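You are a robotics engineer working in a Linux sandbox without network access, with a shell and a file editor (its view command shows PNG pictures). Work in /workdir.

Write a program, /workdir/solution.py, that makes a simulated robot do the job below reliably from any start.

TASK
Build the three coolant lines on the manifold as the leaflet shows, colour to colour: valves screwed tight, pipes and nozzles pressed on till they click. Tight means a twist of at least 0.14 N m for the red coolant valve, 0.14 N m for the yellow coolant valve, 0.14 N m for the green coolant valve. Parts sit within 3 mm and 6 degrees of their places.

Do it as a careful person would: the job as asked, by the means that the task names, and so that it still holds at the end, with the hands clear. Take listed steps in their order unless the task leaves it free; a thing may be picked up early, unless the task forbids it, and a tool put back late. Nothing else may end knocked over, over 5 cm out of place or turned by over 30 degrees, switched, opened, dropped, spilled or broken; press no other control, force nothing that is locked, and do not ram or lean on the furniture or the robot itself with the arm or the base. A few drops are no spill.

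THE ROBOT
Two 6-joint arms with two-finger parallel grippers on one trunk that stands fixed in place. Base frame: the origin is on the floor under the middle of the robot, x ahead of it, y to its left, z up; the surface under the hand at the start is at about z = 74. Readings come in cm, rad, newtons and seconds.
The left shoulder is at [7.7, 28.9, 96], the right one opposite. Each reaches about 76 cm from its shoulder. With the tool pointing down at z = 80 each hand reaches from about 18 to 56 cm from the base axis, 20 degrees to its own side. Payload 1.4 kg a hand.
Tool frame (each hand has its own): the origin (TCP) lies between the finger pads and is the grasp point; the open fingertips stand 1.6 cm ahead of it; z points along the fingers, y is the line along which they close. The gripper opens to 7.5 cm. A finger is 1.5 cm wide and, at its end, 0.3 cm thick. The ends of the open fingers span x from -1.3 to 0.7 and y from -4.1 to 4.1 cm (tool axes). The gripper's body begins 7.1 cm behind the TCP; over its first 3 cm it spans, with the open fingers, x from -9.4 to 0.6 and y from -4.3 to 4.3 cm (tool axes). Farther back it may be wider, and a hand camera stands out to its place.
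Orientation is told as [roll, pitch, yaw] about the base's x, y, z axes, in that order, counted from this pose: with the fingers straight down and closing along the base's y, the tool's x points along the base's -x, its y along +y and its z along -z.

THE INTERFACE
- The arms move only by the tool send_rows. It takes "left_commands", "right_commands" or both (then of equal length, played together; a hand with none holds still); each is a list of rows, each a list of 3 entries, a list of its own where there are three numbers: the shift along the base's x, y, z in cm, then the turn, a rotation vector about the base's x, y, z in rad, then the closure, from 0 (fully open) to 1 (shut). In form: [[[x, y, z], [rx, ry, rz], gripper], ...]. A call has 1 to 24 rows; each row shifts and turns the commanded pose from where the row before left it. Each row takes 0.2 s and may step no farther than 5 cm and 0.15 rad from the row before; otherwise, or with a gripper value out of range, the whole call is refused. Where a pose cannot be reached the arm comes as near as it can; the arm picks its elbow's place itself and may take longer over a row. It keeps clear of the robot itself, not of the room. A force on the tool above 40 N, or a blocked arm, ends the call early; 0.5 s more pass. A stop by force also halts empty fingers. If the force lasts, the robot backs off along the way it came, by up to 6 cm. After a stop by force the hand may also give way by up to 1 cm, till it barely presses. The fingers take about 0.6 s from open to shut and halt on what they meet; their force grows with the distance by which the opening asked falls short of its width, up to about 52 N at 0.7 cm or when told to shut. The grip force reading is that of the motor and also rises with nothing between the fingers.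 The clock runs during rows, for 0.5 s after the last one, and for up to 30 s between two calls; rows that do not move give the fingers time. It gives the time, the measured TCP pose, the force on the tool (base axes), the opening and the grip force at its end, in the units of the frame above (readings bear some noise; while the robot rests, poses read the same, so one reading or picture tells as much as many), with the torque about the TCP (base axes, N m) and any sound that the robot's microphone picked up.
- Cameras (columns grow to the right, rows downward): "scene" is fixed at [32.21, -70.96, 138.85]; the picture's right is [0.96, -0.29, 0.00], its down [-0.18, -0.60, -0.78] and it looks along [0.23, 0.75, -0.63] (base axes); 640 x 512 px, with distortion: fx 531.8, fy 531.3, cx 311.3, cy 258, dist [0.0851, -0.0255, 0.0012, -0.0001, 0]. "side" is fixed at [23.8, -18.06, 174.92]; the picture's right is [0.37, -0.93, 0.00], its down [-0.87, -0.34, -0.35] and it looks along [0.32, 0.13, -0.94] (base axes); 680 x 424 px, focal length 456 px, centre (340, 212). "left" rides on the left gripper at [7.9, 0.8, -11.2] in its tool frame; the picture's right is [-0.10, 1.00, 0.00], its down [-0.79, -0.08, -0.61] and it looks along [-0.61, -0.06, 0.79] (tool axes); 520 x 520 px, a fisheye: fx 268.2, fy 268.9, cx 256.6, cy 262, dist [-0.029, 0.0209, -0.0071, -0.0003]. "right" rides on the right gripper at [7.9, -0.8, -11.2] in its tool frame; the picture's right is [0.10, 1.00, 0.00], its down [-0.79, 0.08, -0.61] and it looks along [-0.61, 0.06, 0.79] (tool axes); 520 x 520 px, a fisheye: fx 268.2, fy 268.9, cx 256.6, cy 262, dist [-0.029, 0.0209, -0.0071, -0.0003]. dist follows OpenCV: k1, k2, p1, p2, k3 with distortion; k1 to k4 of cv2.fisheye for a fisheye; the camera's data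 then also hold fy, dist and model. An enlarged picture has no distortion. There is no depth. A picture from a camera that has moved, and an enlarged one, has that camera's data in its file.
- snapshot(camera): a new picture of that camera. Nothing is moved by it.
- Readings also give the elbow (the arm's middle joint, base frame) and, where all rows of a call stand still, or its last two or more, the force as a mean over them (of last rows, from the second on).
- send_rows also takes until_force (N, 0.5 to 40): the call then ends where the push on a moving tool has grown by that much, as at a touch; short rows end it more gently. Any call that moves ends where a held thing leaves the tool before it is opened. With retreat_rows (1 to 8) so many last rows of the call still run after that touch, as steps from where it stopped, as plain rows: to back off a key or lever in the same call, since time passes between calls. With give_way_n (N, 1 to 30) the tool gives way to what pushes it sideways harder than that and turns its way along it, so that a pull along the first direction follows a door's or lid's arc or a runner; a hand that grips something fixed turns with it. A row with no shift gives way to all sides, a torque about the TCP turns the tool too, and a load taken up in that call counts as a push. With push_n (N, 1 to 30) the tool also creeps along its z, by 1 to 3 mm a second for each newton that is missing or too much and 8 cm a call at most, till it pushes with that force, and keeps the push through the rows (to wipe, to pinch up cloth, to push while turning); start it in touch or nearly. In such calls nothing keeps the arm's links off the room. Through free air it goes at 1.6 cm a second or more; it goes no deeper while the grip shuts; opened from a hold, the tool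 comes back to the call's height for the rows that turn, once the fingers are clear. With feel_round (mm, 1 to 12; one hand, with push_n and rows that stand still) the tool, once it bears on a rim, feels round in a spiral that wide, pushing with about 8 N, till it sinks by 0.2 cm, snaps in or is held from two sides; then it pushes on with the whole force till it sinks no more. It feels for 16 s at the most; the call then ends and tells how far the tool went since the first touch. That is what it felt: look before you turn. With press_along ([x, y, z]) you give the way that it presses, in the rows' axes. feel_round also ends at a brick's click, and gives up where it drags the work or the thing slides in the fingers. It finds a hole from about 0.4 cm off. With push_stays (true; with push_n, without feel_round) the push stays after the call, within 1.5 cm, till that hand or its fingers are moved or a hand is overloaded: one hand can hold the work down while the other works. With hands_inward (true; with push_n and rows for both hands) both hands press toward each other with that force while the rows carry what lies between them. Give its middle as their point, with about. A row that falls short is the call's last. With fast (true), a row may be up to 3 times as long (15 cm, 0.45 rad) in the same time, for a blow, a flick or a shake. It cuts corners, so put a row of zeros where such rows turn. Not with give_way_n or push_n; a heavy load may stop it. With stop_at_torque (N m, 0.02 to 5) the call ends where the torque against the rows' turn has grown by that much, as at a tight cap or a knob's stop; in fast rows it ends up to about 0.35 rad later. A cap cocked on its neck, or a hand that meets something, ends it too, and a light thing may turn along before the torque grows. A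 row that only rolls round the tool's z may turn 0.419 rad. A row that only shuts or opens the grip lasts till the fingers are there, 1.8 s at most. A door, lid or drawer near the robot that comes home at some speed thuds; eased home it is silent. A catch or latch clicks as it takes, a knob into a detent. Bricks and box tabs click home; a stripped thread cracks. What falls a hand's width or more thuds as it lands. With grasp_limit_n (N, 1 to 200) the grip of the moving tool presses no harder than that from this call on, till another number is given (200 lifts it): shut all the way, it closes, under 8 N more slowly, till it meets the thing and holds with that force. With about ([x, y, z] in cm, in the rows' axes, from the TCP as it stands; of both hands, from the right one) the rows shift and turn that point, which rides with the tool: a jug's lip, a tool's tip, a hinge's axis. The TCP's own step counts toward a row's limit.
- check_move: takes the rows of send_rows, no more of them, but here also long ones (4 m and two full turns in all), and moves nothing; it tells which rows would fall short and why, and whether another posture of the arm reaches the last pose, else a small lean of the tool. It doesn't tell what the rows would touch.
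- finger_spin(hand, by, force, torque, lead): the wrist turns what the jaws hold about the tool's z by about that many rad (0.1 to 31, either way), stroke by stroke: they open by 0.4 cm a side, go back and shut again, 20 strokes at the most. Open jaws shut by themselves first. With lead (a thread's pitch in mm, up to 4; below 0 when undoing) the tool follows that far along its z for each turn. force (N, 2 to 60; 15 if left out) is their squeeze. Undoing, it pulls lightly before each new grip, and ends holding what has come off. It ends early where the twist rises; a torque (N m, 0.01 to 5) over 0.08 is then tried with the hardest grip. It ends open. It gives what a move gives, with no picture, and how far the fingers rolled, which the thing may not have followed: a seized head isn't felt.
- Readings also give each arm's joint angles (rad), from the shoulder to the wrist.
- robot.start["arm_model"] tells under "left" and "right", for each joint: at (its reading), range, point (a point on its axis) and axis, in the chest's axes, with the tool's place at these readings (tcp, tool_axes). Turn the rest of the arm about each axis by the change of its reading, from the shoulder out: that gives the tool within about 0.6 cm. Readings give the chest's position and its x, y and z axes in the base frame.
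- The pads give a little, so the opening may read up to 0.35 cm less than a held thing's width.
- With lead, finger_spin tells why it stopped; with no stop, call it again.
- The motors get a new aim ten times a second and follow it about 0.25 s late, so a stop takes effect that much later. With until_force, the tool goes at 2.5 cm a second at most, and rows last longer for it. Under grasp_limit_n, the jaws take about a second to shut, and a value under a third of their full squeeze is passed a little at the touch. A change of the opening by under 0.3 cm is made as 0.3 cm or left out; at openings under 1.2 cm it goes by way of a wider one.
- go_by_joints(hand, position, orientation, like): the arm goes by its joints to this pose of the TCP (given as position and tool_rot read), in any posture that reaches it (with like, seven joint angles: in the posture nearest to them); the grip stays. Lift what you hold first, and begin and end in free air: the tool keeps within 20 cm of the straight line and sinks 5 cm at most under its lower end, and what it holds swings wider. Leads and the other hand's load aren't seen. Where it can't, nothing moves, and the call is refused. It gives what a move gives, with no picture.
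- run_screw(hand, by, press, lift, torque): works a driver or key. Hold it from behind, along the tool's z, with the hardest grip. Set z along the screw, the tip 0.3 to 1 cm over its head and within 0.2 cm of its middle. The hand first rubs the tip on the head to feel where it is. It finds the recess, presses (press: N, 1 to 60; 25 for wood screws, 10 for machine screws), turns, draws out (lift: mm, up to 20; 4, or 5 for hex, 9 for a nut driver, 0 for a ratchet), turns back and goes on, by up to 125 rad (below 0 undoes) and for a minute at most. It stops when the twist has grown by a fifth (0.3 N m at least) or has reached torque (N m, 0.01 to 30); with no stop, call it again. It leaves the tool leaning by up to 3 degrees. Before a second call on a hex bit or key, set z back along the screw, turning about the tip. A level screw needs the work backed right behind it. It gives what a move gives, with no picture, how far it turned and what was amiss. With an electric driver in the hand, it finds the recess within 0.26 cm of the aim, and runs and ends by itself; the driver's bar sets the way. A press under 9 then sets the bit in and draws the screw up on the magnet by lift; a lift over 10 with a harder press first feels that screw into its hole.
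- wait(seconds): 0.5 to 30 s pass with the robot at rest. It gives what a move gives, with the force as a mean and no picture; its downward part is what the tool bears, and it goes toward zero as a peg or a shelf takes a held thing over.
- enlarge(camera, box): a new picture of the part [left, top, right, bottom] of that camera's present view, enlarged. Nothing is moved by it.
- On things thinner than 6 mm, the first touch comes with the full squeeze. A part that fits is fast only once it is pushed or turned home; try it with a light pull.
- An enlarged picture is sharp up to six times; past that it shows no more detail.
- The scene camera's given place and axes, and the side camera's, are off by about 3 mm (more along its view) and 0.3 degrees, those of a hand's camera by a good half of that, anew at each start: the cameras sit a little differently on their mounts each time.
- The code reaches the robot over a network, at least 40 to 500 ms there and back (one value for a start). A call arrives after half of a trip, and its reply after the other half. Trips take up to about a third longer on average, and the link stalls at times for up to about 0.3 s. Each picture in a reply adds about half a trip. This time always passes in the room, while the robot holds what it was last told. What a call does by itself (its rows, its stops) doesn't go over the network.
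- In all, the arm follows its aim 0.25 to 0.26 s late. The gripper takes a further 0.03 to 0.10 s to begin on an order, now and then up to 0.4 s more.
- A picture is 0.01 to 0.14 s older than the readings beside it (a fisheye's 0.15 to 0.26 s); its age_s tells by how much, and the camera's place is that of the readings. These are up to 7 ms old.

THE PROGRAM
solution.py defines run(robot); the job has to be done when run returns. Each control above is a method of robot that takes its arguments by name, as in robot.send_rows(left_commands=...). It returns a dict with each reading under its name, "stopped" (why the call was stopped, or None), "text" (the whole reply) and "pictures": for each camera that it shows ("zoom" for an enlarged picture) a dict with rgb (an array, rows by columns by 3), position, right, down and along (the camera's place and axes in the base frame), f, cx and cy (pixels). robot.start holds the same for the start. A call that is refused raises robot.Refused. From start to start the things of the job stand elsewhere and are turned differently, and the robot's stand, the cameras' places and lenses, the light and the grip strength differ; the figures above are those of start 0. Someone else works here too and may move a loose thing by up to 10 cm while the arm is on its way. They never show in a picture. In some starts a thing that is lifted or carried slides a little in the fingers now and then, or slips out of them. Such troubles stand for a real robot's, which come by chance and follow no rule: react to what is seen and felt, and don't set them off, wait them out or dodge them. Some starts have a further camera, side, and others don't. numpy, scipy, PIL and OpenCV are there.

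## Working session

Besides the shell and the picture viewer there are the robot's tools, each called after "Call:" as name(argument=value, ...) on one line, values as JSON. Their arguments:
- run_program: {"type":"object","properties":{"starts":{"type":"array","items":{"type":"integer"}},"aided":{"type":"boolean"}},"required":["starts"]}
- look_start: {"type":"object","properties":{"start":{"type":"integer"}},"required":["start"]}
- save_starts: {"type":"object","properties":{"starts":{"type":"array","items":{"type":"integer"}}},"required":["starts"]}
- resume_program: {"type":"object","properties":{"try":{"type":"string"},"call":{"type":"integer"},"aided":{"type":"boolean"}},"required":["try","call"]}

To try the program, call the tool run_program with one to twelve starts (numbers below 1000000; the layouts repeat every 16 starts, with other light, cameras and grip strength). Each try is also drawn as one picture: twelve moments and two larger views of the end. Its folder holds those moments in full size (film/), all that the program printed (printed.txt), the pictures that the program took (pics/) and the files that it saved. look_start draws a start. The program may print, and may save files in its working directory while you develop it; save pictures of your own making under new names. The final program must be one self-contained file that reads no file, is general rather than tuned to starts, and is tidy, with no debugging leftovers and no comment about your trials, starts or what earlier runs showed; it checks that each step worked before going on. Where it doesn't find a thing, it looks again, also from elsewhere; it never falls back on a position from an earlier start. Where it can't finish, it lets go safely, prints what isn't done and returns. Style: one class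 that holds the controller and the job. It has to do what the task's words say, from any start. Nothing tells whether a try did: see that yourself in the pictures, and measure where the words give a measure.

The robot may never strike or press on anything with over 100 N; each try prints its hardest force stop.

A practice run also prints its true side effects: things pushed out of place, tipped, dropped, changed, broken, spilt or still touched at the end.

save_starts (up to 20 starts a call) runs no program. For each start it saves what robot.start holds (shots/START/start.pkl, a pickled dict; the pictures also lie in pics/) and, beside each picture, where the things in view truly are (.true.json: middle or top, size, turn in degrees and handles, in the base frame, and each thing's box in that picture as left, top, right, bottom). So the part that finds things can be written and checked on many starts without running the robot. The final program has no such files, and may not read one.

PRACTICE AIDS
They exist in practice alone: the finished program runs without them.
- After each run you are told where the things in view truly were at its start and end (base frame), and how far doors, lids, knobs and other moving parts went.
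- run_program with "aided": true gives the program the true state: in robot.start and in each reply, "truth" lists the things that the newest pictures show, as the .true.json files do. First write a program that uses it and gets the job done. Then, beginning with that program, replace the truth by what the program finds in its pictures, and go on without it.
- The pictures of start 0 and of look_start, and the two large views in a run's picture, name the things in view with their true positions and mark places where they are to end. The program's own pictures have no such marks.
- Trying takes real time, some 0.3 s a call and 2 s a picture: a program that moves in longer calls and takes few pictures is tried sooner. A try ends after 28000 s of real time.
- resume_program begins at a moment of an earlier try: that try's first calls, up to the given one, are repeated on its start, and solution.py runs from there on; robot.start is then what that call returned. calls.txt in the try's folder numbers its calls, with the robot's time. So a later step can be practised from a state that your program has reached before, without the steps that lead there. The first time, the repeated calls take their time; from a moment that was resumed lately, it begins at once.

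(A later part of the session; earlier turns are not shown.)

View /workdir/runs/073_start359/film.png

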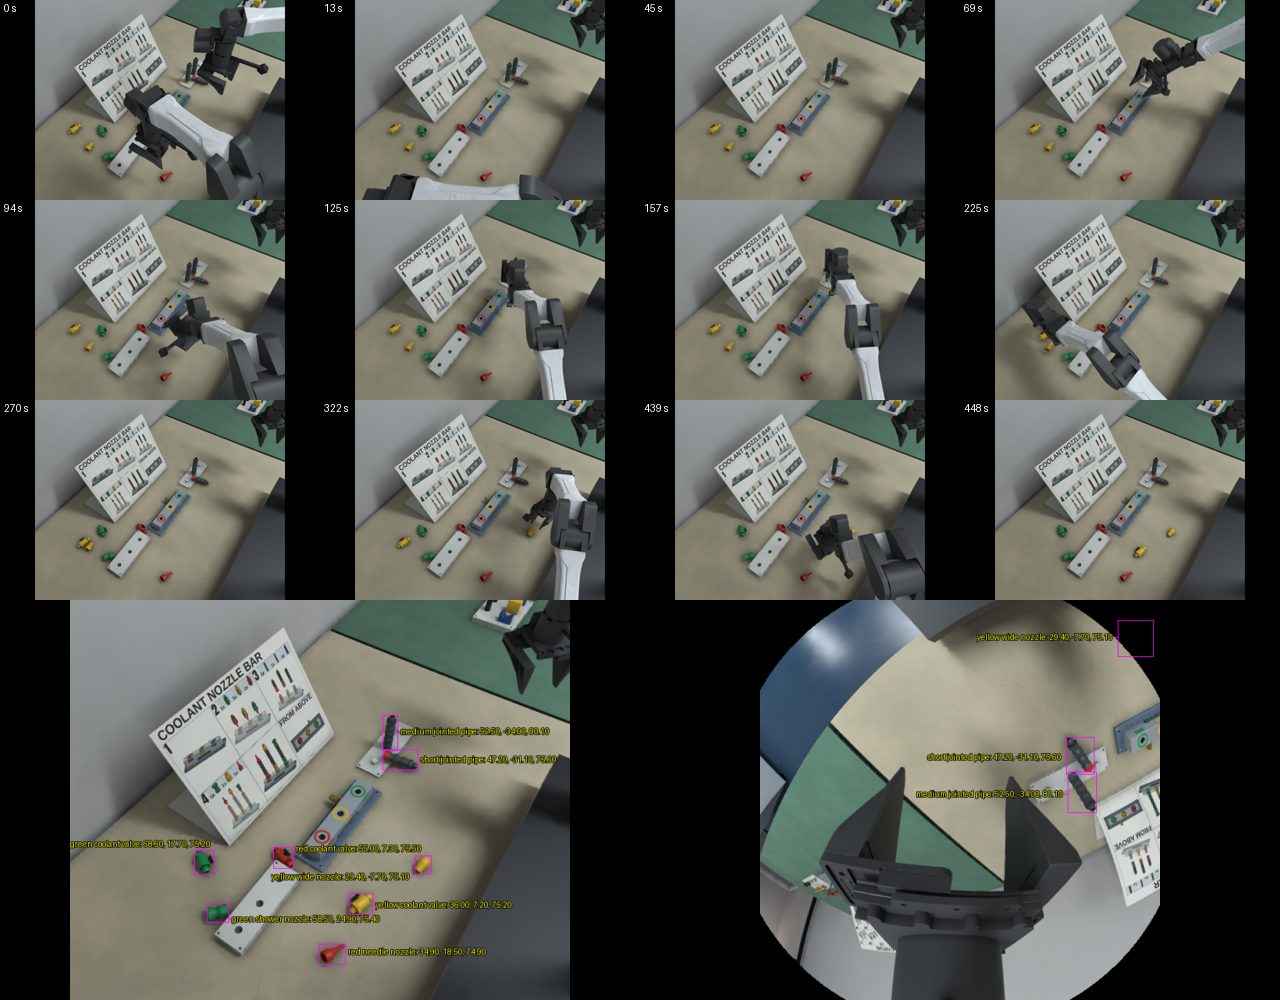

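```bash
cd /workdir/dev; cat src/a_geo.py src/b_models.py src/d_arm.py | cut -c1-125
```

```text
"""Builds the three coolant lines on the manifold: valves first, then pipes, then nozzles.

Lengths are in cm. Poses are 4x4 matrices in the bench frame: its origin lies on the table under
the middle port, x points to the leaflet, y to the red port and z up. A part's own z runs from its
foot (thread or socket) to its top. A twist is a shift followed by a rotation vector.
"""
from contextlib import contextmanager, suppress
from functools import partial
from itertools import product
from types import SimpleNamespace as Record

import cv2
import numpy as np
from scipy.linalg import block_diag
from scipy.ndimage import distance_transform_edt, gaussian_filter1d
from scipy.spatial.distance import cdist
from scipy.spatial.transform import Rotation

X, Y, Z = np.eye(3)
DEG = np.pi / 180


# ---------------------------------------------------------------- poses

def turn(vector):
    vector = np.array(vector, float)
    return Rotation.from_rotvec(vector.reshape(-1, 3)).as_matrix().reshape(vector.shape + (3,))


def spin(axis, angle):
    return turn(np.multiply.outer(angle, axis))


def pose(rotation=np.eye(3), place=(0, 0, 0)):
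    rotation, place = np.asarray(rotation), np.asarray(place)
    result = np.zeros(np.broadcast_shapes(rotation.shape[:-2], place.shape[:-1]) + (4, 4))
    result[..., :3, :3], result[..., :3, 3], result[..., 3, 3] = rotation, place, 1
    return result


def inverse(frame):
    return np.linalg.inv(frame)


def carry(frame, points):
    """Points given in a frame (or in each of a stack of frames), in the frame's parent."""
    points = np.asarray(points, float)
    shift = frame[..., :3, 3] if points.ndim == 1 else frame[..., None, :3, 3]
    return points @ np.swapaxes(frame[..., :3, :3], -1, -2) + shift


def moved(frame, twist, pivot=None):
    """The frame turned about the pivot (its own origin if none is given) and shifted."""
    rotation, place = turn(twist[..., 3:]), frame[..., :3, 3]
    if pivot is not None:
        place = pivot + (rotation @ (place - pivot)[..., None])[..., 0]
    return pose(rotation @ frame[..., :3, :3], place + twist[..., :3])


def shifted(frame, shift):
    return pose(frame[..., :3, :3], frame[..., :3, 3] + shift)


def twist_between(start, end):
    rotation = Rotation.from_matrix(end[:3, :3] @ start[:3, :3].T)
    return np.r_[end[:3, 3] - start[:3, 3], rotation.as_rotvec()]


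def length(vectors):
    return np.linalg.norm(vectors, axis=-1)


def unit(vectors):
    return vectors / (length(vectors)[..., None] + 1e-12)


def angle_between(a, b):
    return np.arctan2(length(np.cross(a, b)), np.sum(a * b, -1))


def aligning(a, b):
    """The least rotation that takes direction a to direction b."""
    return turn(unit(np.cross(a, b)) * angle_between(a, b)[..., None])


def wrapped(angle):
    return (angle + np.pi) % (2 * np.pi) - np.pi


def circle(radius, height=0.0, count=32):
    angles = np.arange(count) * 2 * np.pi / count + np.pi / 2
    return np.c_[radius * np.cos(angles), radius * np.sin(angles), np.full(count, height)]


def corners(low, high):
    return np.array(list(product(*zip(low, high))), float)


def box_distance(points, low, high):
    beyond = np.maximum(np.subtract(low, points), points - high)
    return length(np.maximum(beyond, 0)) + np.minimum(beyond.max(-1), 0)


def among(thing, things):
    return int(any(thing is other for other in things))


def cheapest(plans):
    return min(filter(None, plans), key=lambda plan: plan.cost, default=None)


def longest_run(flags):
    """The indices of the longest unbroken run of true flags round a circle."""
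    twice = np.tile(flags, 2)
    runs = np.split(np.arange(len(twice)), np.flatnonzero(np.diff(twice)) + 1)
    return max((run for run in runs if twice[run[0]]), key=len, default=np.zeros(0, int))[:len(flags)] % len(flags)


def ensure(condition, trouble):
    if not condition:
        raise RuntimeError(trouble)


# ---------------------------------------------------------------- the things' shapes

TABLE_HEIGHT = 74.0
TABLE = ((-36, -61, -5), (42.5, 61, 0))
PORT_HEIGHT = 4.2
PORTS = {'red': np.array([0, 7.5, PORT_HEIGHT]), 'yellow': np.array([0, 0, PORT_HEIGHT]),
         'green': np.array([0, -7.5, PORT_HEIGHT])}
BAR = ((-2, -11.25, 0), (2, 11.25, PORT_HEIGHT))
PLATE = ((-3.75, -13, 0), (3.75, 13, 0.7))
BARB = ((2, -4.5, 1.4), (5.2, -2.3, 3.5))
VALVE_RACK = ((-0.85, 16.55, 0), (5.85, 36.45, 1.7))
PIPE_RACK = ((-0.85, -36.45, 0), (5.85, -16.55, 0.7))
RACK_HOLES = [np.array([2.5, y, 1.7]) for y in (19.9, 26.5, 33.1)]
RACK_PEGS = [np.array([2.5, y, 0.7]) for y in (-19.9, -26.5, -33.1)]
FIXTURES = [BAR, PLATE, BARB, VALVE_RACK, PIPE_RACK]
LEAFLET = np.array([[0, -21, 0], [0, 21, 0], [14.9, 21, 26.6], [14.9, -21, 26.6]])
LEAFLET_DEPTH = 19.3
KINDS = ('valve', 'pipe', 'nozzle')
THREAD_LENGTH = 1.1
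THREAD_LEFT = 0.4
SOCKET_DEPTH = 1.3
BALL_CENTRE = 0.65
TWIST = 0.26
PUSHES = (18, 23, 28)
SWEEP_OPENING = 5.8
MAP_STEP = 0.04
LEVER = ((-0.2, 1.52, 2.0), (0.2, 2.05, 3.95))


def part_shape(pieces, extras=(), height=1.2, slope=0.0):
    """A part made of convex turned pieces, each a paint and a list of (height, radius). It lies
    with its middle at this height and its axis at this slope. Its map gives the distance from it
    by height and radius."""
    solids = [(paint, np.vstack([circle(r, z) for z, r in outline])) for paint, outline in pieces]
    profile = np.array([point for _, outline in pieces for point in outline])
    z, r = np.mgrid[-4:profile[-1, 0] + 4:MAP_STEP, 0:6:MAP_STEP]
    inside = np.zeros(z.shape, bool)
    for _, outline in pieces:
        inside |= r <= np.interp(z, *np.transpose(outline), left=-1, right=-1)
    distances = (distance_transform_edt(~inside) - distance_transform_edt(inside)) * MAP_STEP
    heights = np.linspace(0.4, profile[-1, 0] - 0.4, int(profile[-1, 0] / 0.7))
    radii = np.interp(heights, z[:, 0], (inside * r).max(1))
    return Record(solids=solids + list(extras), length=profile[-1, 0], height=height, slope=slope,
                  map=distances, heights=heights, radii=radii)


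def ball(top):
    return [(top - drop, np.sqrt(0.82 ** 2 - (drop - 0.65) ** 2))
            for drop in (1.3, 1.1, 0.85, 0.65, 0.45, 0.2, 0)]


def valve_shape():
    pieces = [('own', [(0, 0.55), (0.1, 0.62), (1.1, 0.62)]),
              ('own', [(1.1, 1.18), (4.1, 1.18), (4.25, 1.06)]), ('own', ball(5.6))]
    hexagon = np.vstack([circle(1.385, z, 6) for z in (1.1, 1.8)])
    stem = circle(0.45, 0, 12)[:, [0, 2, 1]] + [0, 0, 2.95]
    return part_shape(pieces, [('own', hexagon), ('black', corners(*LEVER)),
                               ('black', np.vstack([stem + Y, stem + 1.5 * Y]))])


def pipe_shape(beads):
    pieces = [('own', [(0, 1.2), (1.4, 1.2)]), ('grey', [(1.4, 1.2), (2.35, 0.72)])]
    for z in 2.0 * np.arange(1, beads + 1):
        pieces.append(('grey', [(z + 0.35, 1.19), (z + 1.35, 1.19), (z + 2.35, 0.68)]))
    z = 2.0 * beads + 2
    return part_shape(pieces + [('grey', [(z + 0.35, 1.19), (z + 1.35, 1.19)]), ('grey', ball(z + 2.7))])


def nozzle_shape(waist, tip, height, slope):
    return part_shape([('own', [(0, 1.2), (1.43, 1.2), waist]), ('own', [waist] + tip)], (), height, slope)


# In the order of mounting: the lowest first, so that none stands in the hand's way to the next.
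SHAPES = {
    ('red', 'valve'): valve_shape(),
    ('green', 'valve'): valve_shape(),
    ('yellow', 'valve'): valve_shape(),
    ('red', 'pipe'): pipe_shape(2),
    ('green', 'pipe'): pipe_shape(3),
    ('yellow', 'pipe'): pipe_shape(4),
    ('red', 'nozzle'): nozzle_shape((2.7, 0.55), [(5.0, 0.28)], 0.9, -14 * DEG),
    ('green', 'nozzle'): nozzle_shape((2.1, 0.86), [(3.45, 1.5), (3.8, 1.5)], 1.4, 5 * DEG),
    ('yellow', 'nozzle'): nozzle_shape((2.25, 0.9), [(3.4, 0.75)], 1.1, -12 * DEG),
}


def fixture_edges():
    """Points on the edges of the manifold and the racks, with what lies on their inner side."""
    edges = []

    def add(points, inward, face, tone, rim=False):
        for point, way in zip(points, np.broadcast_to(inward, points.shape)):
            edges.append((point, way, face, tone, rim))

    def rectangle(middle, u, v, tone, step, rim):
        for along, out in ((u, v), (u, -v), (v, u), (v, -u)):
            spots = np.linspace(-0.85, 0.85, max(2, round(2 * length(along) / step)))
            add(middle + out + np.outer(spots, along), -unit(out), unit(np.cross(u, v)), tone, rim)

    for colour, port in PORTS.items():
        add(port + circle(1.28, 0, 24), circle(1, 0, 24), Z, colour)
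        add(port + circle(1.78, 0, 24), -circle(1, 0, 24), Z, colour)
        rectangle(np.array([-2, port[1], 3.17]), 0.5 * Z, 1.4 * Y, colour, 0.5, False)
    for (low, high), tone in ((PLATE, 'blue'), (BAR, 'blue'), (VALVE_RACK, 'white'), (PIPE_RACK, 'white')):
        half = np.subtract(high, low) / 2
        rectangle(np.array(high) - half * [1, 1, 0], half[0] * X, half[1] * Y, tone, 1.2, True)
    for hole in RACK_HOLES:
        add(hole + circle(0.72, 0, 12), -circle(1, 0, 12), Z, 'grey')
    points, inward, faces, tones, rims = map(np.array, zip(*edges))
    return Record(points=points, inward=inward, faces=faces, tones=tones, rims=rims, holder=None)


FIXED = fixture_edges()



# ---------------------------------------------------------------- the arms
# Joint angles are counted alike for both arms: azimuth, shoulder, elbow, wrist pitch, wrist yaw
# and roll. With no roll, the hand's camera is on the side that faces the shoulder.

LINKS = (2.0, 26.4, 25.26, 7.4)
STRAIGHT_ELBOW = 0.24
TOOL = np.array([4.4, 0, 16.64])
LOWEST = np.array([-2.5, -1.53, 0.42, -1.53, -1.45, -2.05])
HIGHEST = np.array([2.5, 2.05, 3.05, 1.53, 1.45, 2.05])
DEAD_BAND = np.array([0.26, 0.9, 0.55, 0.52, 0.48, 0.4]) * DEG
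STIFFNESS = np.array([80, 80, 80, 10, 10, 10]) * 100.0
ROW_GRAIN = np.repeat([0.01, 0.01 * DEG], 3)
PLAY = np.array([0.16, 0.05, 0.05, 0.06, 0.1, 0.08]) * DEG
REACHES = np.array([20, 20, 15, 8, 8, 5])
LINK_DOUBT = 1.4
FAR = 69
FULL_OPENING = 7.5
FULL_GRIP, LIGHT_GRIP = 200, 7
ROBOT_BOXES = [((-40, -44.5, 72), (17, 44.5, 90)), ((-40, -14, 72), (12, 14, 160))]
LOCAL_ERROR = spread_of(0.06, 0.15 * DEG)


def chain(root, joints):
    """Points on the six joints' axes, those axes, and the tool's pose."""
    azimuth, shoulder, elbow, pitch, yaw, roll = np.moveaxis(joints, -1, 0)
    base = root[:3, :3] @ spin(Z, azimuth)
    upper, fore, wrist = (base @ spin(Y, angle) for angle in (
        shoulder, shoulder + elbow - STRAIGHT_ELBOW, shoulder + elbow + pitch))
    tool = wrist @ spin(X, yaw) @ spin(Z, roll)
    ways = np.stack([base[..., 0], base[..., 0], upper[..., 2], fore[..., 2], wrist[..., 2], wrist[..., 2]], -2)
    points = root[:3, 3] + np.cumsum(ways * np.r_[0, LINKS, 0][:, None], -2)
    axes = np.stack([base[..., 2], base[..., 1], base[..., 1], base[..., 1], wrist[..., 0], tool[..., 2]], -2)
    return Record(points=points, axes=axes, tool=pose(tool, points[..., 5, :] + tool @ TOOL))


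def solve_joints(root, tool):
    """The joint angles for a pose. Beyond reach, the elbow's angle runs on past straight."""
    local = inverse(root) @ tool
    wrist = carry(local, -TOOL)
    azimuth = np.arctan2(wrist[..., 1], wrist[..., 0])
    rest = spin(Z, -azimuth) @ local[..., :3, :3]
    pitch = wrapped(np.arctan2(rest[..., 0, 2], rest[..., 2, 2]) - 2.4) + 2.4
    out = length(wrist[..., :2]) - LINKS[0] - LINKS[3] * np.sin(pitch)
    up = wrist[..., 2] - LINKS[3] * np.cos(pitch)
    cosine = (out ** 2 + up ** 2 - LINKS[1] ** 2 - LINKS[2] ** 2) / (2 * LINKS[1] * LINKS[2])
    bend = np.arccos(np.clip(cosine, -1, 1)) - np.maximum(cosine - 1, 0)
    shoulder = np.arctan2(out, up) - np.arctan2(LINKS[2] * np.sin(bend), LINKS[1] + LINKS[2] * np.cos(bend))
    elbow = bend + STRAIGHT_ELBOW
    return np.stack([azimuth, shoulder, elbow, pitch - shoulder - elbow, -np.arcsin(np.clip(rest[..., 1, 2], -1, 1)),
                     np.arctan2(rest[..., 1, 0], rest[..., 1, 1])], -1)


def leeway(joints):
    """How far the joints are from their nearest limit; below zero they are beyond it."""
    return np.minimum(joints - LOWEST, HIGHEST - joints).min(-1)


def jacobian(links):
    shifts = np.cross(links.axes, links.tool[..., None, :3, 3] - links.points)
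    return np.swapaxes(np.concatenate([shifts, links.axes], -1), -1, -2)


def lead_for(links, force, point):
    """How far the soft joints' commands have to be ahead of them to exert this force at the point."""
    return np.sum(np.cross(point[..., None, :] - links.points, force) * links.axes, -1) / STIFFNESS


def error_modes(links):
    """The twists of the hand from each cause of error, at its usual size: offsets of the joints,
    their sag under the hand's weight, and misplaced mounts at the base and at the tool."""
    joints, rotation = jacobian(links), links.tool[..., :3, :3]
    weight = carry(links.tool, [-4.4, 0, -12])[..., None, :] - links.points
    load = np.sum(np.cross(weight, -Z) * links.axes, -1)[..., None, :] / 30
    lever = np.swapaxes(np.cross(np.eye(3), links.tool[..., None, :3, 3] - links.points[..., :1, :]), -1, -2)
    none, same = np.zeros_like(rotation), np.zeros_like(rotation) + np.eye(3)
    base = np.block([[0.5 * same, 0.4 * DEG * lever], [none, 0.4 * DEG * same]])
    tool = np.block([[0.2 * rotation, none], [none, 0.3 * DEG * rotation]])
    sag = (joints * load)[..., 1:5] * np.array([0.7, 0.7, 2.5, 2.5]) * DEG
    return np.concatenate([joints * np.array([0.7, 1, 1, 2, 2, 2]) * DEG, sag, base, tool], -1)


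def nearness(joints, others):
    return np.exp(-np.sum((joints[..., None, :] - others) ** 2, -1) / 0.4)


def new_errors():
    return Record(joints=np.zeros((0, 6)), modes=np.zeros((0, 22)), twists=np.zeros(0), noises=[],
                  inverse=np.zeros((0, 0)), weights=np.zeros(0))


def learn_error(errors, joints, links, twist, noise):
    """Adds a sighting to the Gaussian process that tells how the hand lies off its readings."""
    errors.joints, errors.modes = np.vstack([errors.joints, joints]), np.vstack([errors.modes, error_modes(links)])
    errors.twists, errors.noises = np.r_[errors.twists, twist], errors.noises + [noise]
    local = np.kron(nearness(errors.joints, errors.joints), LOCAL_ERROR)
    errors.inverse = np.linalg.inv(errors.modes @ errors.modes.T + local + block_diag(*errors.noises))
    errors.weights = errors.inverse @ errors.twists


def hand_error(errors, joints, links):
    return (error_modes(links) @ (errors.modes.T @ errors.weights)
            + nearness(joints, errors.joints) @ errors.weights.reshape(-1, 6) @ LOCAL_ERROR)


def hand_spread(errors, joints, links):
    modes = error_modes(links)
    shared = modes @ errors.modes.T + np.kron(nearness(joints, errors.joints), LOCAL_ERROR)
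    return modes @ modes.T + LOCAL_ERROR - shared @ errors.inverse @ shared.T


def hand_at(arm, joints):
    """Where the hand truly is at these joint angles."""
    links = chain(arm.root, joints)
    return moved(links.tool, hand_error(arm.errors, joints, links))


def joints_for(arm, hand):
    """The joint angles that truly bring the hand to this pose."""
    joints = solve_joints(arm.root, hand)
    for _ in range(3):
        joints = solve_joints(arm.root, moved(hand, -hand_error(arm.errors, joints, chain(arm.root, joints))))
    return joints


def finger_balls():
    """Balls (x, y, z, radius) that fill the finger on the tool's +y side when it is shut."""
    balls = []
    for z in (1.45, 1.0, 0.5, 0, -0.7, -1.5, -2.4, -3.4, -4.4, -5.4, -6.3):
        radius = np.interp(z, (-6.2, -1.5, 1.45), (1.15, 0.45, 0.15))
        back = np.interp(z, (-6, -5.3, -4, -2, 0, 1.6), (-9.4, -8, -5.2, -3.2, -1.3, -0.2))
        count = 1 + int(np.ceil((0.7 - back - 2 * radius) / max(0.6, 1.8 * radius)))
        balls += [(x, radius, z, radius) for x in np.linspace(back + radius, 0.7 - radius, count)]
    return np.array(balls)


FINGER = finger_balls()
FINGERTIP = np.array([0.25, 0, 1.45])
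PALM = np.array([(x, y, -8.3, 1.5) for x in (-8.2, -5.7, -3.1, -0.6) for y in (-3.2, -1.1, 1.1, 3.2)]
                + [(-4.4, 0, z, 3.5) for z in (-11.5, -14, -16.6, -19)]
                + [(x, 0, -12.5, 1.1) for x in (0, 1.7, 3.4, 5.1, 6.8)]
                + [(8.7, y, -12.2, 2.1) for y in (-0.6, 0.6)])
PALM_FACE = np.array(list(product(np.linspace(-9.4, 0.7, 5), np.linspace(-4.5, 4.5, 9), (-6.9, -9, -12))))
HAND_HULL = np.array([(-1, 0, -2, 5), (-4.4, 0, -8, 7), (-4.4, 0, -15, 5), (6, 0, -12.3, 5)])


def hand_balls(opening):
    finger = FINGER + np.multiply.outer(opening, [0, 0.5, 0, 0])[..., None, :]
    return np.concatenate([finger, finger * [1, -1, 1, 1], np.broadcast_to(PALM, finger.shape[:-2] + PALM.shape)], -2)


def part_balls(part):
    balls = np.c_[np.outer(part.shape.heights, Z), part.shape.radii]
    lever = [(0, 1.7, z, 0.35) for z in (2.3, 3.0, 3.7)]
    return np.vstack([balls, lever]) if part.kind == 'valve' else balls


def carry_balls(frame, balls):
    points = carry(frame, balls[..., :3])
    return np.concatenate([points, np.broadcast_to(balls[..., 3:], points.shape[:-1] + (1,))], -1)


def part_balls_at(part):
    return carry_balls(part.frame, part_balls(part))


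def link_balls(links):
    shoulder, elbow, wrist, swivel = (links.points[..., i, None, :] for i in (1, 2, 3, 4))
    points = np.concatenate([shoulder + (elbow - shoulder) * np.linspace(0.4, 1, 4)[:, None],
                             elbow + (wrist - elbow) * np.linspace(0.2, 1, 5)[:, None],
                             swivel - links.axes[..., 4, None, :] * np.array([[2], [5]])], -2)
    radii = np.r_[[4.5] * 3, 5.5, [4.5] * 4, 5, 4.2, 4.2]
    return np.concatenate([points, np.broadcast_to(radii[:, None], points.shape[:-1] + (1,))], -1)


def part_distance(part, points):
    local = carry(inverse(part.frame), points)
    cells = np.stack([length(local[..., :2]), local[..., 2] + 4], -1) / MAP_STEP
    distance = sample(part.shape.map, cells)
    if part.kind == 'valve':
        distance = np.minimum(distance, box_distance(local, *LEVER))
        distance = np.minimum(distance, np.maximum(length(local[..., :2]) - 1.36, np.abs(local[..., 2] - 1.45) - 0.35))
    return distance


def leaflet_distance(frame, points):
    x, y, z = np.moveaxis(carry(inverse(frame), points), -1, 0)
    face = unit(LEAFLET[3] - LEAFLET[0])
    return np.max([z * face[0] - x * face[2], np.abs(y) - LEAFLET[1, 1], z - LEAFLET[2, 2],
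                   x - LEAFLET_DEPTH], axis=0) - 0.5


def gap_to(balls, distance, low, high):
    """For each set of balls, its least gap to a thing that lies within the box, up to 3 cm."""
    near = np.ones(balls.shape[:-1], bool)
    for axis, (least, most) in enumerate(zip(low, high)):
        near &= np.abs(balls[..., axis] - (least + most) / 2) < balls[..., 3] + 3 + (most - least) / 2
    gaps = np.full(near.shape, 3.0)
    if near.any():
        gaps[near] = np.minimum(distance(balls[near][:, :3]) - balls[near][:, 3], 3)
    return gaps.min(-1)


def gap_to_part(balls, part):
    ends = carry(part.frame, [Z * 0, Z * part.shape.length])
    return gap_to(balls, partial(part_distance, part), ends.min(0) - 1.5, ends.max(0) + 1.5)


def gap_to_box(balls, low, high):
    return gap_to(balls, partial(box_distance, low=low, high=high), low, high)


def hidden_by(balls, eye, points):
    """Whether the balls lie in the way from the eye to each point."""
    ways, centres = unit(points - eye), balls[:, :3] - eye
    return (length(centres) ** 2 - (ways @ centres.T) ** 2 < balls[:, 3] ** 2).any(1)


def mask_balls(view, balls):
    """Marks as hidden what lies behind the balls."""
    ways = balls[:, :3] - view.frame[:3, 3]
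    across = unit(np.cross(ways, view.frame[:3, 1]))
    rims = np.stack([across, np.cross(unit(ways), across), unit(ways)], 1)
    ahead = (unit(ways) @ view.frame[:3, 2] > 0.4) & (length(ways) > 1.5 * balls[:, 3])
    for ball, rim in zip(balls[ahead], rims[ahead]):
        fill(view.hidden, project(view, ball[:3] + circle(ball[3] + 0.25, 0, 12) @ rim))
```

```bash
cd /workdir/dev; cat src/f_job.py | head -c 29500
```

```text
# ---------------------------------------------------------------- the job

class CoolantLines:
    """Finds the things, steers both arms and builds the three lines."""

    def __init__(self, robot):
        self.robot = robot
        self.random = np.random.default_rng(1)
        self.bench = np.eye(4)
        self.leaflet = None
        self.lenses = {name: make_view(picture, given_pose(picture), name)
                       for name, picture in robot.start['pictures'].items()}
        self.parts = [Record(colour=colour, kind=kind, shape=shape, frame=None, holder=None, handy=False,
                             in_port=False, mounted=False, inspected=False, tried_by=None, moves=0, misses=0, score=0)
                      for (colour, kind), shape in SHAPES.items()]
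        self.foreseen, self.leniency = [], 0
        self.clicked = self.moving = False
        self.arms = {name: self.new_arm(name) for name in ('right', 'left')}
        self.fixed_cameras = [name for name in ('side', 'scene') if name in self.lenses]
        self.read(robot.start)

    def new_arm(self, name):
        start = self.robot.start
        base = pose(place=np.array(start['arm_model'][name]['point'][0]) * [1, 1, 0] + start['chest position'] * Z)
        tool = self.tool_reading(start, name)
        return Record(name=name, base=base, root=base, command=tool, adrift=False, closure=0.0, held=None,
                      errors=new_errors(), mount=inverse(tool) @ self.lenses[name].frame, rest=None)

    # ------------------------------------------------------------ readings and moves

    @staticmethod
    def tool_reading(reply, name):
        rotation = Rotation.from_euler('xyz', reply[name + '_tool_rot']).as_matrix() @ np.diag([-1, 1, -1])
        return pose(rotation, reply[name + '_position'])

    def read(self, reply):
        for name, arm in self.arms.items():
            arm.aim, arm.motors = solve_joints(arm.base, np.array([arm.command, self.tool_reading(reply, name)]))
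            arm.joints = arm.motors - PLAY * np.clip((arm.aim - arm.motors) / DEAD_BAND, -1, 1)
            arm.hand = hand_at(arm, arm.joints)
            arm.opening = reply[name + '_grip_width']
            force = reply.get(name + '_mean force', reply[name + '_contact_force'])
            arm.load = (np.array([force, reply[name + '_ft_torque']]) @ self.bench[:3, :3]).ravel()
            if arm.held:
                arm.held.frame = arm.hand @ arm.grip
        self.clicked |= 'heard: snap' in reply.get('text', '')

    def send(self, arm, waypoints, **options):
        """Commands the arm through these joint angles. Tells whether the rows ran to their end."""
        aims, self.moving = self.rows_through(arm, waypoints), True
        for first in range(0, len(aims), 24):
            command, rows = arm.command, []
            for aim in aims[first:first + 24]:
                step = twist_between(command, chain(arm.base, aim).tool)
                step /= max(1, length(step[:3]) / 4.9, length(step[3:]) / 0.148)
                step = np.round(step / ROW_GRAIN) * ROW_GRAIN
                command = moved(command, step)
                rows.append([step[:3].tolist(), step[3:].tolist(), arm.closure])
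            reply = self.robot.send_rows(**{arm.name + '_commands': rows}, **options)
            arm.command = command
            for each in self.arms.values():
                if reply['stopped'] or each is arm and 'out of reach' in reply['text']:
                    each.command, each.adrift = self.tool_reading(reply, each.name), True
            self.read(reply)
            if arm.held and (arm.opening < 0.3 or 'left the tool' in str(reply['stopped'])):
                arm.held.frame = arm.held.holder = arm.held = None
                ensure(False, 'it slipped out of the fingers')
            if reply['stopped']:
                return False
        return True

    def anchor(self, arm):
        """Sets the commanded pose to a known one. It is lost when a call of either arm is cut short."""
        reply = self.robot.wait(seconds=0.5)
        command = self.tool_reading(reply, arm.name)
        place, attitude, joints = (reply[f'{arm.name}_{key}'] for key in ('position', 'tool_rot', 'joint angles'))
        with suppress(self.robot.Refused):
            reply = self.robot.go_by_joints(hand=arm.name, position=place, orientation=attitude, like=joints)
            arm.command, arm.adrift = command, False
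        self.read(reply)

    @staticmethod
    def rows_through(arm, waypoints):
        """Joint angles from the present aim through the waypoints, in steps that a row may take."""
        aims, last = [], arm.aim
        for waypoint in waypoints:
            tools = chain(arm.base, np.linspace(last, waypoint, 41)).tool
            shifts = length(np.diff(tools[:, :3, 3], axis=0))
            turns = length(np.diff(tools[:, :3, :3], axis=0).reshape(-1, 9)) / np.sqrt(2)
            run = np.r_[0, np.cumsum(np.maximum(shifts / 4.5, turns / 0.135) + 1e-6)]
            shares = np.interp(np.linspace(0, run[-1], 1 + int(np.ceil(run[-1]))), run, np.linspace(0, 1, 41))
            aims += list(last + np.outer(shares[1:], waypoint - last))
            last = waypoint
        return np.array(aims)

    def travel(self, arm, goal):
        """Takes the arm round the things to these joint angles. Tells whether it got there."""
        for _ in range(2):
            self.anchor(arm)
            route = self.route(arm, goal)
            if route is None:
                return False
            if self.send(arm, [*np.repeat(route, 2, 0), goal, goal]):
                return True
        return False

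    def follow(self, arm, hands, force=np.zeros(3), free=False, **options):
        """Leads the hand through these poses, each joint's command being ahead by its friction and
        by what this force takes. A hand that is in free air is anchored first if need be."""
        if free and arm.adrift:
            self.anchor(arm)
        path = np.vstack([arm.joints, joints_for(arm, np.array(hands))])
        lead, aims = np.clip(arm.aim - arm.joints, -2.5 * DEAD_BAND, 2.5 * DEAD_BAND), []
        for k in range(1, len(path)):
            way = path[min(k + 2, len(path) - 1)] - path[k - 1]
            turning = (np.abs(way) > 0.05 * DEG) & (way * lead < 0.5 * DEAD_BAND * np.abs(way))
            lead = np.where(turning, np.sign(way) * (0.8 * DEAD_BAND + PLAY), lead)
            aims.append(path[k] + lead)
        links = chain(arm.root, path[1:])
        aims = aims + lead_for(links, force, links.tool[:, :3, 3])
        return self.send(arm, np.clip(aims, LOWEST - [0, 0, 0.1, 0, 0, 0], HIGHEST), **options)

    def glide(self, arm, goal, step=1.5, **options):
        """Moves the hand straight to this pose, by this many cm a row."""
        twist = twist_between(arm.hand, goal)
        count = int(np.ceil(max(length(twist[:3]), 12 * length(twist[3:]), 1e-3) / step))
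        return self.follow(arm, moved(arm.hand, np.outer(np.arange(1, count + 1) / count, twist)), **options)

    def settle(self, arm, goal, tolerance):
        """Brings the hand to this pose through free air."""
        for tries in range(8):
            self.glide(arm, goal, free=True)
            miss = twist_between(arm.hand, goal)
            if max(length(miss[:3]), 10 * length(miss[3:])) < (tolerance if tries < 4 else 0.2 * tries - 0.4):
                return
        ensure(False, 'the hand does not get to it')

    def set_jaws(self, arm, opening, force=FULL_GRIP):
        arm.closure = float(np.clip(1 - opening / FULL_OPENING, 0, 1))
        self.send(arm, [arm.aim], grasp_limit_n=force)

    # ------------------------------------------------------------ free room

    def known_parts(self, *skipped):
        return [part for part in self.parts if part.frame is not None and not among(part, skipped)]

    @staticmethod
    def arm_balls(arm, joints, opening=None, hands=None):
        hands = hand_at(arm, joints) if hands is None else hands
        balls = [link_balls(chain(arm.root, joints)),
                 carry_balls(hands, hand_balls(arm.opening if opening is None else opening))]
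        return np.concatenate(balls, -2)

    def room(self, arm, balls, *skipped, floor=True, now=False):
        """For each set of balls, the gap to the nearest thing, up to 3 cm. Thick links are less well
        known and keep farther from the parts. The other arm counts as parked, unless this is asked
        for travelling now; the robot's body then needs less margin."""
        bulky = balls + [0, 0, 0, LINK_DOUBT] * (balls[..., 3:] > 3)
        gaps = [np.min(balls[..., 2] - balls[..., 3], -1) + 0.3] * floor + [gap_to_box(balls, *box) for box in FIXTURES]
        gaps += [gap_to_part(bulky, part) for part in self.known_parts(arm.held, *skipped) + self.foreseen]
        if self.leaflet is not None:
            box = carry(self.leaflet, corners(LEAFLET[0], [LEAFLET_DEPTH, *LEAFLET[2, 1:]]))
            gaps.append(gap_to(balls, partial(leaflet_distance, self.leaflet), box.min(0), box.max(0)) + self.leniency)
        outer = carry_balls(self.bench, balls[..., 4 * floor:, :])
        gaps += [gap_to_box(outer, *box) + 1.4 * now for box in ROBOT_BOXES]
        for other in self.arms.values():
            if other is not arm:
                links = chain(other.root, other.joints if now or other.rest is None else other.rest)
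                hull = np.vstack([link_balls(links), carry_balls(links.tool, HAND_HULL)])
                gaps.append(gap_to(balls, lambda points: np.min(cdist(points, hull[:, :3]) - hull[:, 3], 1),
                                   hull[:, :3].min(0) - 7, hull[:, :3].max(0) + 7))
        return np.min(gaps, axis=0)

    def arm_room(self, arm, joints):
        """The gap round the arm and what it holds at each of these joint angles."""
        hands = hand_at(arm, joints)
        balls = self.arm_balls(arm, joints, hands=hands)
        if arm.held:
            balls = np.concatenate([balls, carry_balls(hands @ arm.grip, part_balls(arm.held))], -2)
        return self.room(arm, balls, now=True)

    def route(self, arm, goal):
        """Waypoints to the goal that keep clear of everything, or None. Branches grow from both
        ends, upward, backward and toward the shoulder, till two of them can be joined."""
        ends = np.array([arm.joints, goal])
        places, tight = chain(arm.root, ends).tool[:, :3, 3], self.arm_room(arm, ends) - 0.25

        def clear(start, end, margin):
            path = np.linspace(start, end, 2 + int(length((end - start) * REACHES)))
            away = length(chain(arm.root, path).tool[:, None, :3, 3] - places)
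            needed = np.minimum(np.min(tight + 0.1 * margin * away, 1), margin)
            return (self.arm_room(arm, path) >= needed).all()

        trees = [[ends[:1]], [ends[1:]]]
        for count in range(500):
            own, others = trees[count % 2], trees[1 - count % 2]
            branch, margin = own[self.random.integers(len(own))], np.interp(count, (200, 400), (2.0, 1.2))
            if count:
                hand, spread = chain(arm.root, branch[-1]).tool, self.random.uniform(0, min(0.2 + count / 50, 1))
                ways = np.array([Z, -hand[:3, 2], unit((arm.root - hand)[:3, 3] * [1, 1, 0])])
                via = solve_joints(arm.root, shifted(hand, 16 * spread * self.random.uniform(0, 1, 3) ** 2 @ ways))
                via = np.clip(via + self.random.normal(0, 0.25 * spread ** 2, 6), LOWEST + 0.1, HIGHEST - 0.1)
                if not clear(branch[-1], via, margin):
                    continue
                branch = np.vstack([branch, via])
                own.append(branch)
            for other in sorted(others, key=lambda other: length((other[-1] - branch[-1]) * REACHES))[:2]:
                if clear(branch[-1], other[-1], margin):
                    points = list(np.vstack([branch, other[::-1]] if count % 2 == 0 else [other, branch[::-1]]))
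                    for k in range(len(points) - 2, 0, -1):
                        if clear(points[k - 1], points[k + 1], margin):
                            del points[k]
                    return points[1:]
        return None

    # ------------------------------------------------------------ looking

    def lens(self, camera):
        """The camera's lens at its present pose."""
        lens = self.lenses[camera]
        if camera in self.arms:
            lens.frame = self.arms[camera].hand @ self.arms[camera].mount
        return lens

    def picture(self, camera, point=None, radius=7.0):
        """A new view, enlarged round the point if one is given; None if that is out of sight."""
        if self.moving:
            self.read(self.robot.wait(seconds=0.5))
        self.moving, lens = False, self.lens(camera)
        if point is None:
            picture = self.robot.snapshot(camera=camera)['pictures'][camera]
        else:
            centre, size = project(lens, point), np.array(lens.hidden.shape[::-1])
            if not in_sight(lens, centre):
                return None
            half = np.clip(radius * pixels_per_cm(lens, point), size.min() / 12, size.min() / 3) * size / size.min()
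            centre = np.clip(centre, half, size - half)
            box = np.rint(np.r_[centre - half, centre + half]).astype(int).tolist()
            picture = self.robot.enlarge(camera=camera, box=box)['pictures']['zoom']
        view = make_view(picture, lens.frame, camera)
        view.leaflet = self.leaflet
        self.mask_robot(view)
        return view

    def mask_robot(self, view):
        if view.camera not in self.arms:
            fill_ahead(view, view.hidden, carry(inverse(self.bench), corners((0, -42, 74), (16, 42, 89))))
        for arm in self.arms.values():
            balls = self.arm_balls(arm, arm.joints, hands=arm.hand)
            if view.camera == arm.name:
                balls = balls[-len(hand_balls(0)):-len(PALM)]
                fill_ahead(view, view.hidden, carry(arm.hand, PALM_FACE))
            mask_balls(view, balls)

    def printed_areas(self, view):
        """Where the view shows the parts' colours on other things: rings, labels, barb and leaflet."""
        layer = np.zeros_like(view.hidden)
        patches = [corners(*BARB)]
        for port in PORTS.values():
            patches += [port + circle(1.85), corners((-2, port[1] - 1.5, 2.6), (-2, port[1] + 1.5, 3.75))]
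        if self.leaflet is not None:
            face = [np.linspace(a + 0.05 * (b - a), b, 12) for a, b in zip(np.linspace(*LEAFLET[:2], 12),
                                                                           np.linspace(*LEAFLET[:1:-1], 12))]
            patches.append(carry(self.leaflet, np.vstack(face)))
        for points in patches:
            fill_ahead(view, layer, points)
        return grown(layer, 1)

    def measure(self, arm, views, bodies=(), freedoms=(), reach=0.5):
        """Fits the fixtures and these parts to the views and learns from it where the hand is."""
        links, pivot = chain(arm.root, arm.joints), arm.hand[:3, 3]
        spread = hand_spread(arm.errors, arm.joints, links) * 2 + spread_of(0.06, 0.15 * DEG)
        hand, own = Record(frame=arm.hand), [view for view in views if view.camera == arm.name]
        whole = freedom([hand] + own + [arm.held] * bool(arm.held), spread, pivot)
        slack = [freedom([view], spread_of(0.07, 0.04 * DEG), view.frame[:3, 3])
                 for view in views if view.camera != arm.name]
        doubt = np.sqrt(np.trace(spread[3:, 3:]))
        for rough in (doubt > 1.2 * DEG, True):
            if rough:
                twist = np.r_[0, 0, 0, rough_turn(own[0], self.known_parts(), np.clip(3 * doubt, 0.06, 0.16))]
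                for thing in whole.things:
                    thing.frame = moved(thing.frame, twist, own[0].frame[:3, 3])
            adjust(views, [FIXED, *bodies], [whole, *freedoms, *slack], self.known_parts(), 1.0 if rough else reach)
            if rough or own[0].share > 0.35 or FIXED.share > 0.6:
                break
        sure = own[0].share > 0.35 and (FIXED.found > 25 and FIXED.share > 0.4
                                        or any(body.share > 0.55 and not body.holder for body in bodies))
        if sure:
            information = np.linalg.inv(whole.left) - np.linalg.inv(spread)
            noise = np.linalg.inv(information + np.linalg.inv(spread_of(10, 1)))
            seen = noise @ np.linalg.solve(whole.left, twist_between(arm.hand, hand.frame))
            learn_error(arm.errors, arm.joints, links, twist_between(links.tool, arm.hand) + seen,
                        noise + spread_of(0.03, 0.05 * DEG))
        if arm.held:
            arm.grip = inverse(hand.frame) @ arm.held.frame
        arm.hand = hand_at(arm, arm.joints)
        if arm.held:
            arm.held.frame = arm.hand @ arm.grip
        return sure, hand.frame

    def find_bench(self):
        """Finds the manifold and fits the fixed cameras to it. Tells whether it was found."""
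        views = [self.picture(camera) for camera in self.fixed_cameras]
        score, bench = max((find_ports(view, (45, 0), 55, TABLE_HEIGHT + PORT_HEIGHT, np.arange(-80, 81, 2) * DEG)
                            for view in views), key=lambda result: result[0])
        if score < 0.1:
            return False
        self.place_robot(inverse(bench))
        for view in views:
            view.frame = self.lenses[view.camera].frame = inverse(bench) @ view.frame
        return True

    def fit_fixed_cameras(self):
        """Fits the fixed cameras, and the arms' bases along with them, to the fixtures."""
        views = [self.picture(camera) for camera in self.fixed_cameras]
        robot = Record(frame=inverse(self.bench))
        whole = freedom([robot] + views, spread_of([1, 1, 0.05], [1e-4, 1e-4, 2 * DEG]), np.zeros(3))
        mounts = [freedom([view], spread_of(0.4, 0.35 * DEG), view.frame[:3, 3]) for view in views]
        for view, mount in zip(views, mounts):
            mount.twist[3:] = rough_turn(view, [], 2.5 * DEG)
            view.frame = moved(view.frame, mount.twist)
        adjust(views, [FIXED], [whole] + mounts, [], 0.7)
        for view, mount in zip(views[:], mounts):
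            self.lenses[view.camera].frame = view.frame
            close = self.close_views([view.camera], 2 * Z, 14)
            for things in (views, whole.things, mount.things):
                things += close
        adjust(views, [FIXED], [whole] + mounts, [], 0.3)
        for view in views:
            self.lenses[view.camera].frame = view.frame
        self.place_robot(robot.frame)
        self.leaflet = find_leaflet(views[:len(mounts)])[1]

    def place_robot(self, frame):
        self.bench = inverse(frame)
        for arm in self.arms.values():
            arm.root = frame @ arm.base
            arm.hand = hand_at(arm, arm.joints)

    def park(self, arm):
        """Takes the arm to where it hides least of the table and is out of the other's way."""
        if arm.rest is None:
            outward = np.sign(arm.base[1, 3]) * np.arange(-30, 111, 10) * DEG
            choices = np.array([[azimuth, 0.05, 1.75, 1.25, 0, 0] for azimuth in outward])
            balls = self.arm_balls(arm, choices)
            table = np.array(list(product(range(-24, 22, 4), range(-44, 45, 4), [1])))
            costs = 3 * np.abs(outward) + 2 * np.maximum(45 - length(hand_at(arm, choices)[:, :2, 3]), 0)
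            for camera in self.fixed_cameras:
                costs += [hidden_by(each, self.lenses[camera].frame[:3, 3], table).sum() for each in balls]
            arm.rest = choices[np.argmin(costs + 1000 * (self.room(arm, balls) < 2))]
        for _ in range(3):
            if np.abs(arm.joints - arm.rest).max() < 0.1 or self.travel(arm, arm.rest):
                return
            self.glide(arm, shifted(arm.hand, 4 * Z))

    def take_turn(self, arm):
        """Gets the other arm out of this one's way."""
        ensure(not arm.held, 'the hand is not free')
        for other in self.arms.values():
            if other is not arm:
                self.park(other)

    def look_from(self, arm, point, distance=28.0, novelty=0.0):
        """Takes the hand's camera to a steep view of the point; with novelty, to a posture unlike
        those that it has been seen in. Tells whether it got there."""
        bearing = np.arctan2(*carry(inverse(arm.root), point)[1::-1])
        joints = self.random.uniform([bearing - 0.6, -0.3, 0.7, -0.6, -0.7, -1.6],
                                     [bearing + 0.6, 1.3, 2.3, 1.4, 0.7, 1.6], (6000, 6))
        hands = chain(arm.root, joints).tool
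        eyes = hands @ arm.mount
        ways = point - eyes[:, :3, 3]
        costs = (4 * angle_between(ways, eyes[:, :3, 2] - 0.15 * eyes[:, :3, 1]) + 2 * angle_between(ways, -Z)
                 + np.abs(length(ways) - distance) / 8 + 0.3 * length(joints - arm.joints)
                 + 9 * (hands[:, 2, 3] < 12))
        if novelty and len(arm.errors.joints):
            costs -= novelty * np.min(length((joints[:, None] - arm.errors.joints) * [2, 2, 2, 1.5, 1.5, 0.7]), 1)
        best = joints[np.argsort(costs)[:60]]
        return any(self.travel(arm, goal) for goal in best[self.arm_room(arm, best) > 2.5][:3])

    def calibrate(self, arm):
        """Looks at the manifold from several postures to learn where the hand truly is."""
        self.take_turn(arm)
        for _ in range(8):
            if len(arm.errors.joints) >= 3:
                return True
            if self.look_from(arm, self.random.uniform(-4, 4) * Y, 28, 1.5):
                self.measure(arm, [self.picture(arm.name)])
        return False

    def weigh_for(self, view, colour, others, border=0.1):
        """Weighs the view for this colour, leaving out prints and what the other parts account for."""
        unknown = self.printed_areas(view)
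        for part in others:
            if part.colour == colour or part.frame[2, 2] > 0.8:
                unknown |= silhouette(view, part, border)
        weigh(view, colour, unknown)

    def loose_parts(self, colour):
        return [part for part in self.parts
                if part.colour == colour and not (part.mounted or part.holder or part.in_port)]

    def recognise(self, views, point, wanted):
        """Names and places the loose parts that the views show near the point: the wanted ones,
        which are of one colour, and those of that colour that were last seen there. A part that
        was named in doubt elsewhere is placed here instead if it fits clearly better."""
        colour = wanted[0].colour
        kin = [part for part in self.loose_parts(colour) if part.frame is not None and not among(part, wanted)]
        loose = wanted + [part for part in kin if length(middle(part) - point) < 7]
        doubtful = [part for part in kin if part.score < 0.8 and not among(part, loose)]
        others, trials, tried = self.known_parts(*loose), [], []
        while loose:
            for view in views:
                self.weigh_for(view, colour, others)
            for view in views:
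                for pixel in stains(view, 0.5):
                    spot = at_height(view, pixel, 1.5)
                    fresh = all(length(spot - other) > 0.3 for seen, other in tried if seen is view)
                    if fresh and length(spot - point) < 6:
                        tried.append((view, spot))
                        trials += [(part, fitted(views, part, frame, others))
                                   for part in loose + doubtful for frame in likely_poses(view, part, pixel)]
            trials = [(part, trial) for part, trial in trials
                      if trial.score > (part.score + 0.1 if among(part, doubtful) else 0.55)]
            if not trials:
                break
            part, best = max(trials, key=lambda trial: trial[1].score)
            part.frame, part.score = best.frame, best.score
            others, loose = others + [best], [other for other in loose if other is not part]
            trials = [trial for trial in trials
                      if trial[0] is not part and gap_to_part(part_balls_at(trial[1]), best) > -0.5]

    def close_views(self, cameras, point, radius):
        return list(filter(None, [self.picture(camera, point, radius) for camera in cameras]))

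    def missing(self, view, part):
        """Whether the part's place is unknown or the view shows that it is no longer there."""
        if part.frame is None:
            return True
        self.weigh_for(view, part.colour, self.known_parts(part))
        return likeness(view, part)[0] < -0.15 and in_sight(view, project(view, middle(part)))

    def search(self, camera):
        """Seeks the missing parts: enlarges each patch of their colours in the camera's view that
        no known part accounts for."""
        view = self.picture(camera)
        if camera in self.arms:
            self.measure(self.arms[camera], [view])
        cameras = [camera] + [other for other in self.fixed_cameras if other != camera]
        self.search_upright(cameras, [(part, peg) for part in self.parts if part.kind == 'pipe' for peg in RACK_PEGS])
        self.search_upright(cameras, [(part, self.seat(part) + 0.3 * Z) for part in self.parts if self.due(part)])
        for colour in PORTS:
            visited = []
            for _ in range(6):
                wanted = [part for part in self.loose_parts(colour) if self.missing(view, part)]
                self.weigh_for(view, colour, self.known_parts(), 0.5)
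                points = [at_height(view, pixel, 1.5) for pixel in stains(view, 0.4)]
                points = [point for point in points if all(length(point - other) > 3 for other in visited)]
                if not wanted or not points:
                    break
                visited.append(points[0])
                self.recognise(self.close_views(cameras, points[0], 10), points[0], wanted)

    def search_upright(self, cameras, choices):
        """Tries pairs of a part and a spot that it may stand on, and places the unknown parts that
        do, the likeliest first."""
        choices = [(part, spot) for part, spot in choices if part.frame is None]
        views = choices and self.close_views(cameras, np.mean([spot for _, spot in choices], 0) + 4 * Z, 13)
        while views and choices:
            others, trials = self.known_parts(), []
            for part, spot in choices:
                for view in views:
                    self.weigh_for(view, part.colour, others)
                trials.append(fitted(views, part, pose(place=spot), others))
            best = int(np.argmax([trial.score for trial in trials]))
            if trials[best].score < 0.55:
                return
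            part, taken = choices[best]
            part.frame, part.score = trials[best].frame, trials[best].score
            part.in_port = part.kind == 'valve'
            choices = [(other, spot) for other, spot in choices if other is not part and length(spot - taken) > 1]

    def search_table(self):
        for camera in self.fixed_cameras:
            self.search(camera)

    def survey(self, wanted):
        """Seeks the wanted parts, by the fixed cameras and then by the hands'. Tells whether all
        are found."""
        for arm in self.arms.values():
            self.park(arm)
        self.search_table()
        for x, y in ((6, 12), (6, -12), (8, 34), (8, -34), (-16, 22), (-16, -22), (-12, 45), (-12, -45), (-18, 0)):
            if all(part.frame is not None for part in wanted):
                return True
            point = np.array([x, y, 0.0])
            arm = min(self.arms.values(), key=lambda arm: length(arm.root[:3, 3] - point))
            self.take_turn(arm)
            if self.look_from(arm, point, 34):
                self.search(arm.name)
        return all(part.frame is not None for part in wanted)

    def prepare(self):
        """Finds the manifold, with the arms swung aside if need be, then the hands and the parts."""
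        for swings in range(4):
            if self.find_bench():
                break
            ensure(swings < 3, 'the manifold was not found')
            for arm in self.arms.values():
                self.send(arm, [arm.aim + np.sign(arm.base[1, 3]) * 0.75 * np.eye(6)[0]])
        for arm in self.arms.values():
            self.park(arm)
        self.fit_fixed_cameras()
        self.search_table()
        for arm in self.arms.values():
            ensure(self.calibrate(arm), f'the {arm.name} camera does not find the manifold')
        self.survey(self.parts)
```

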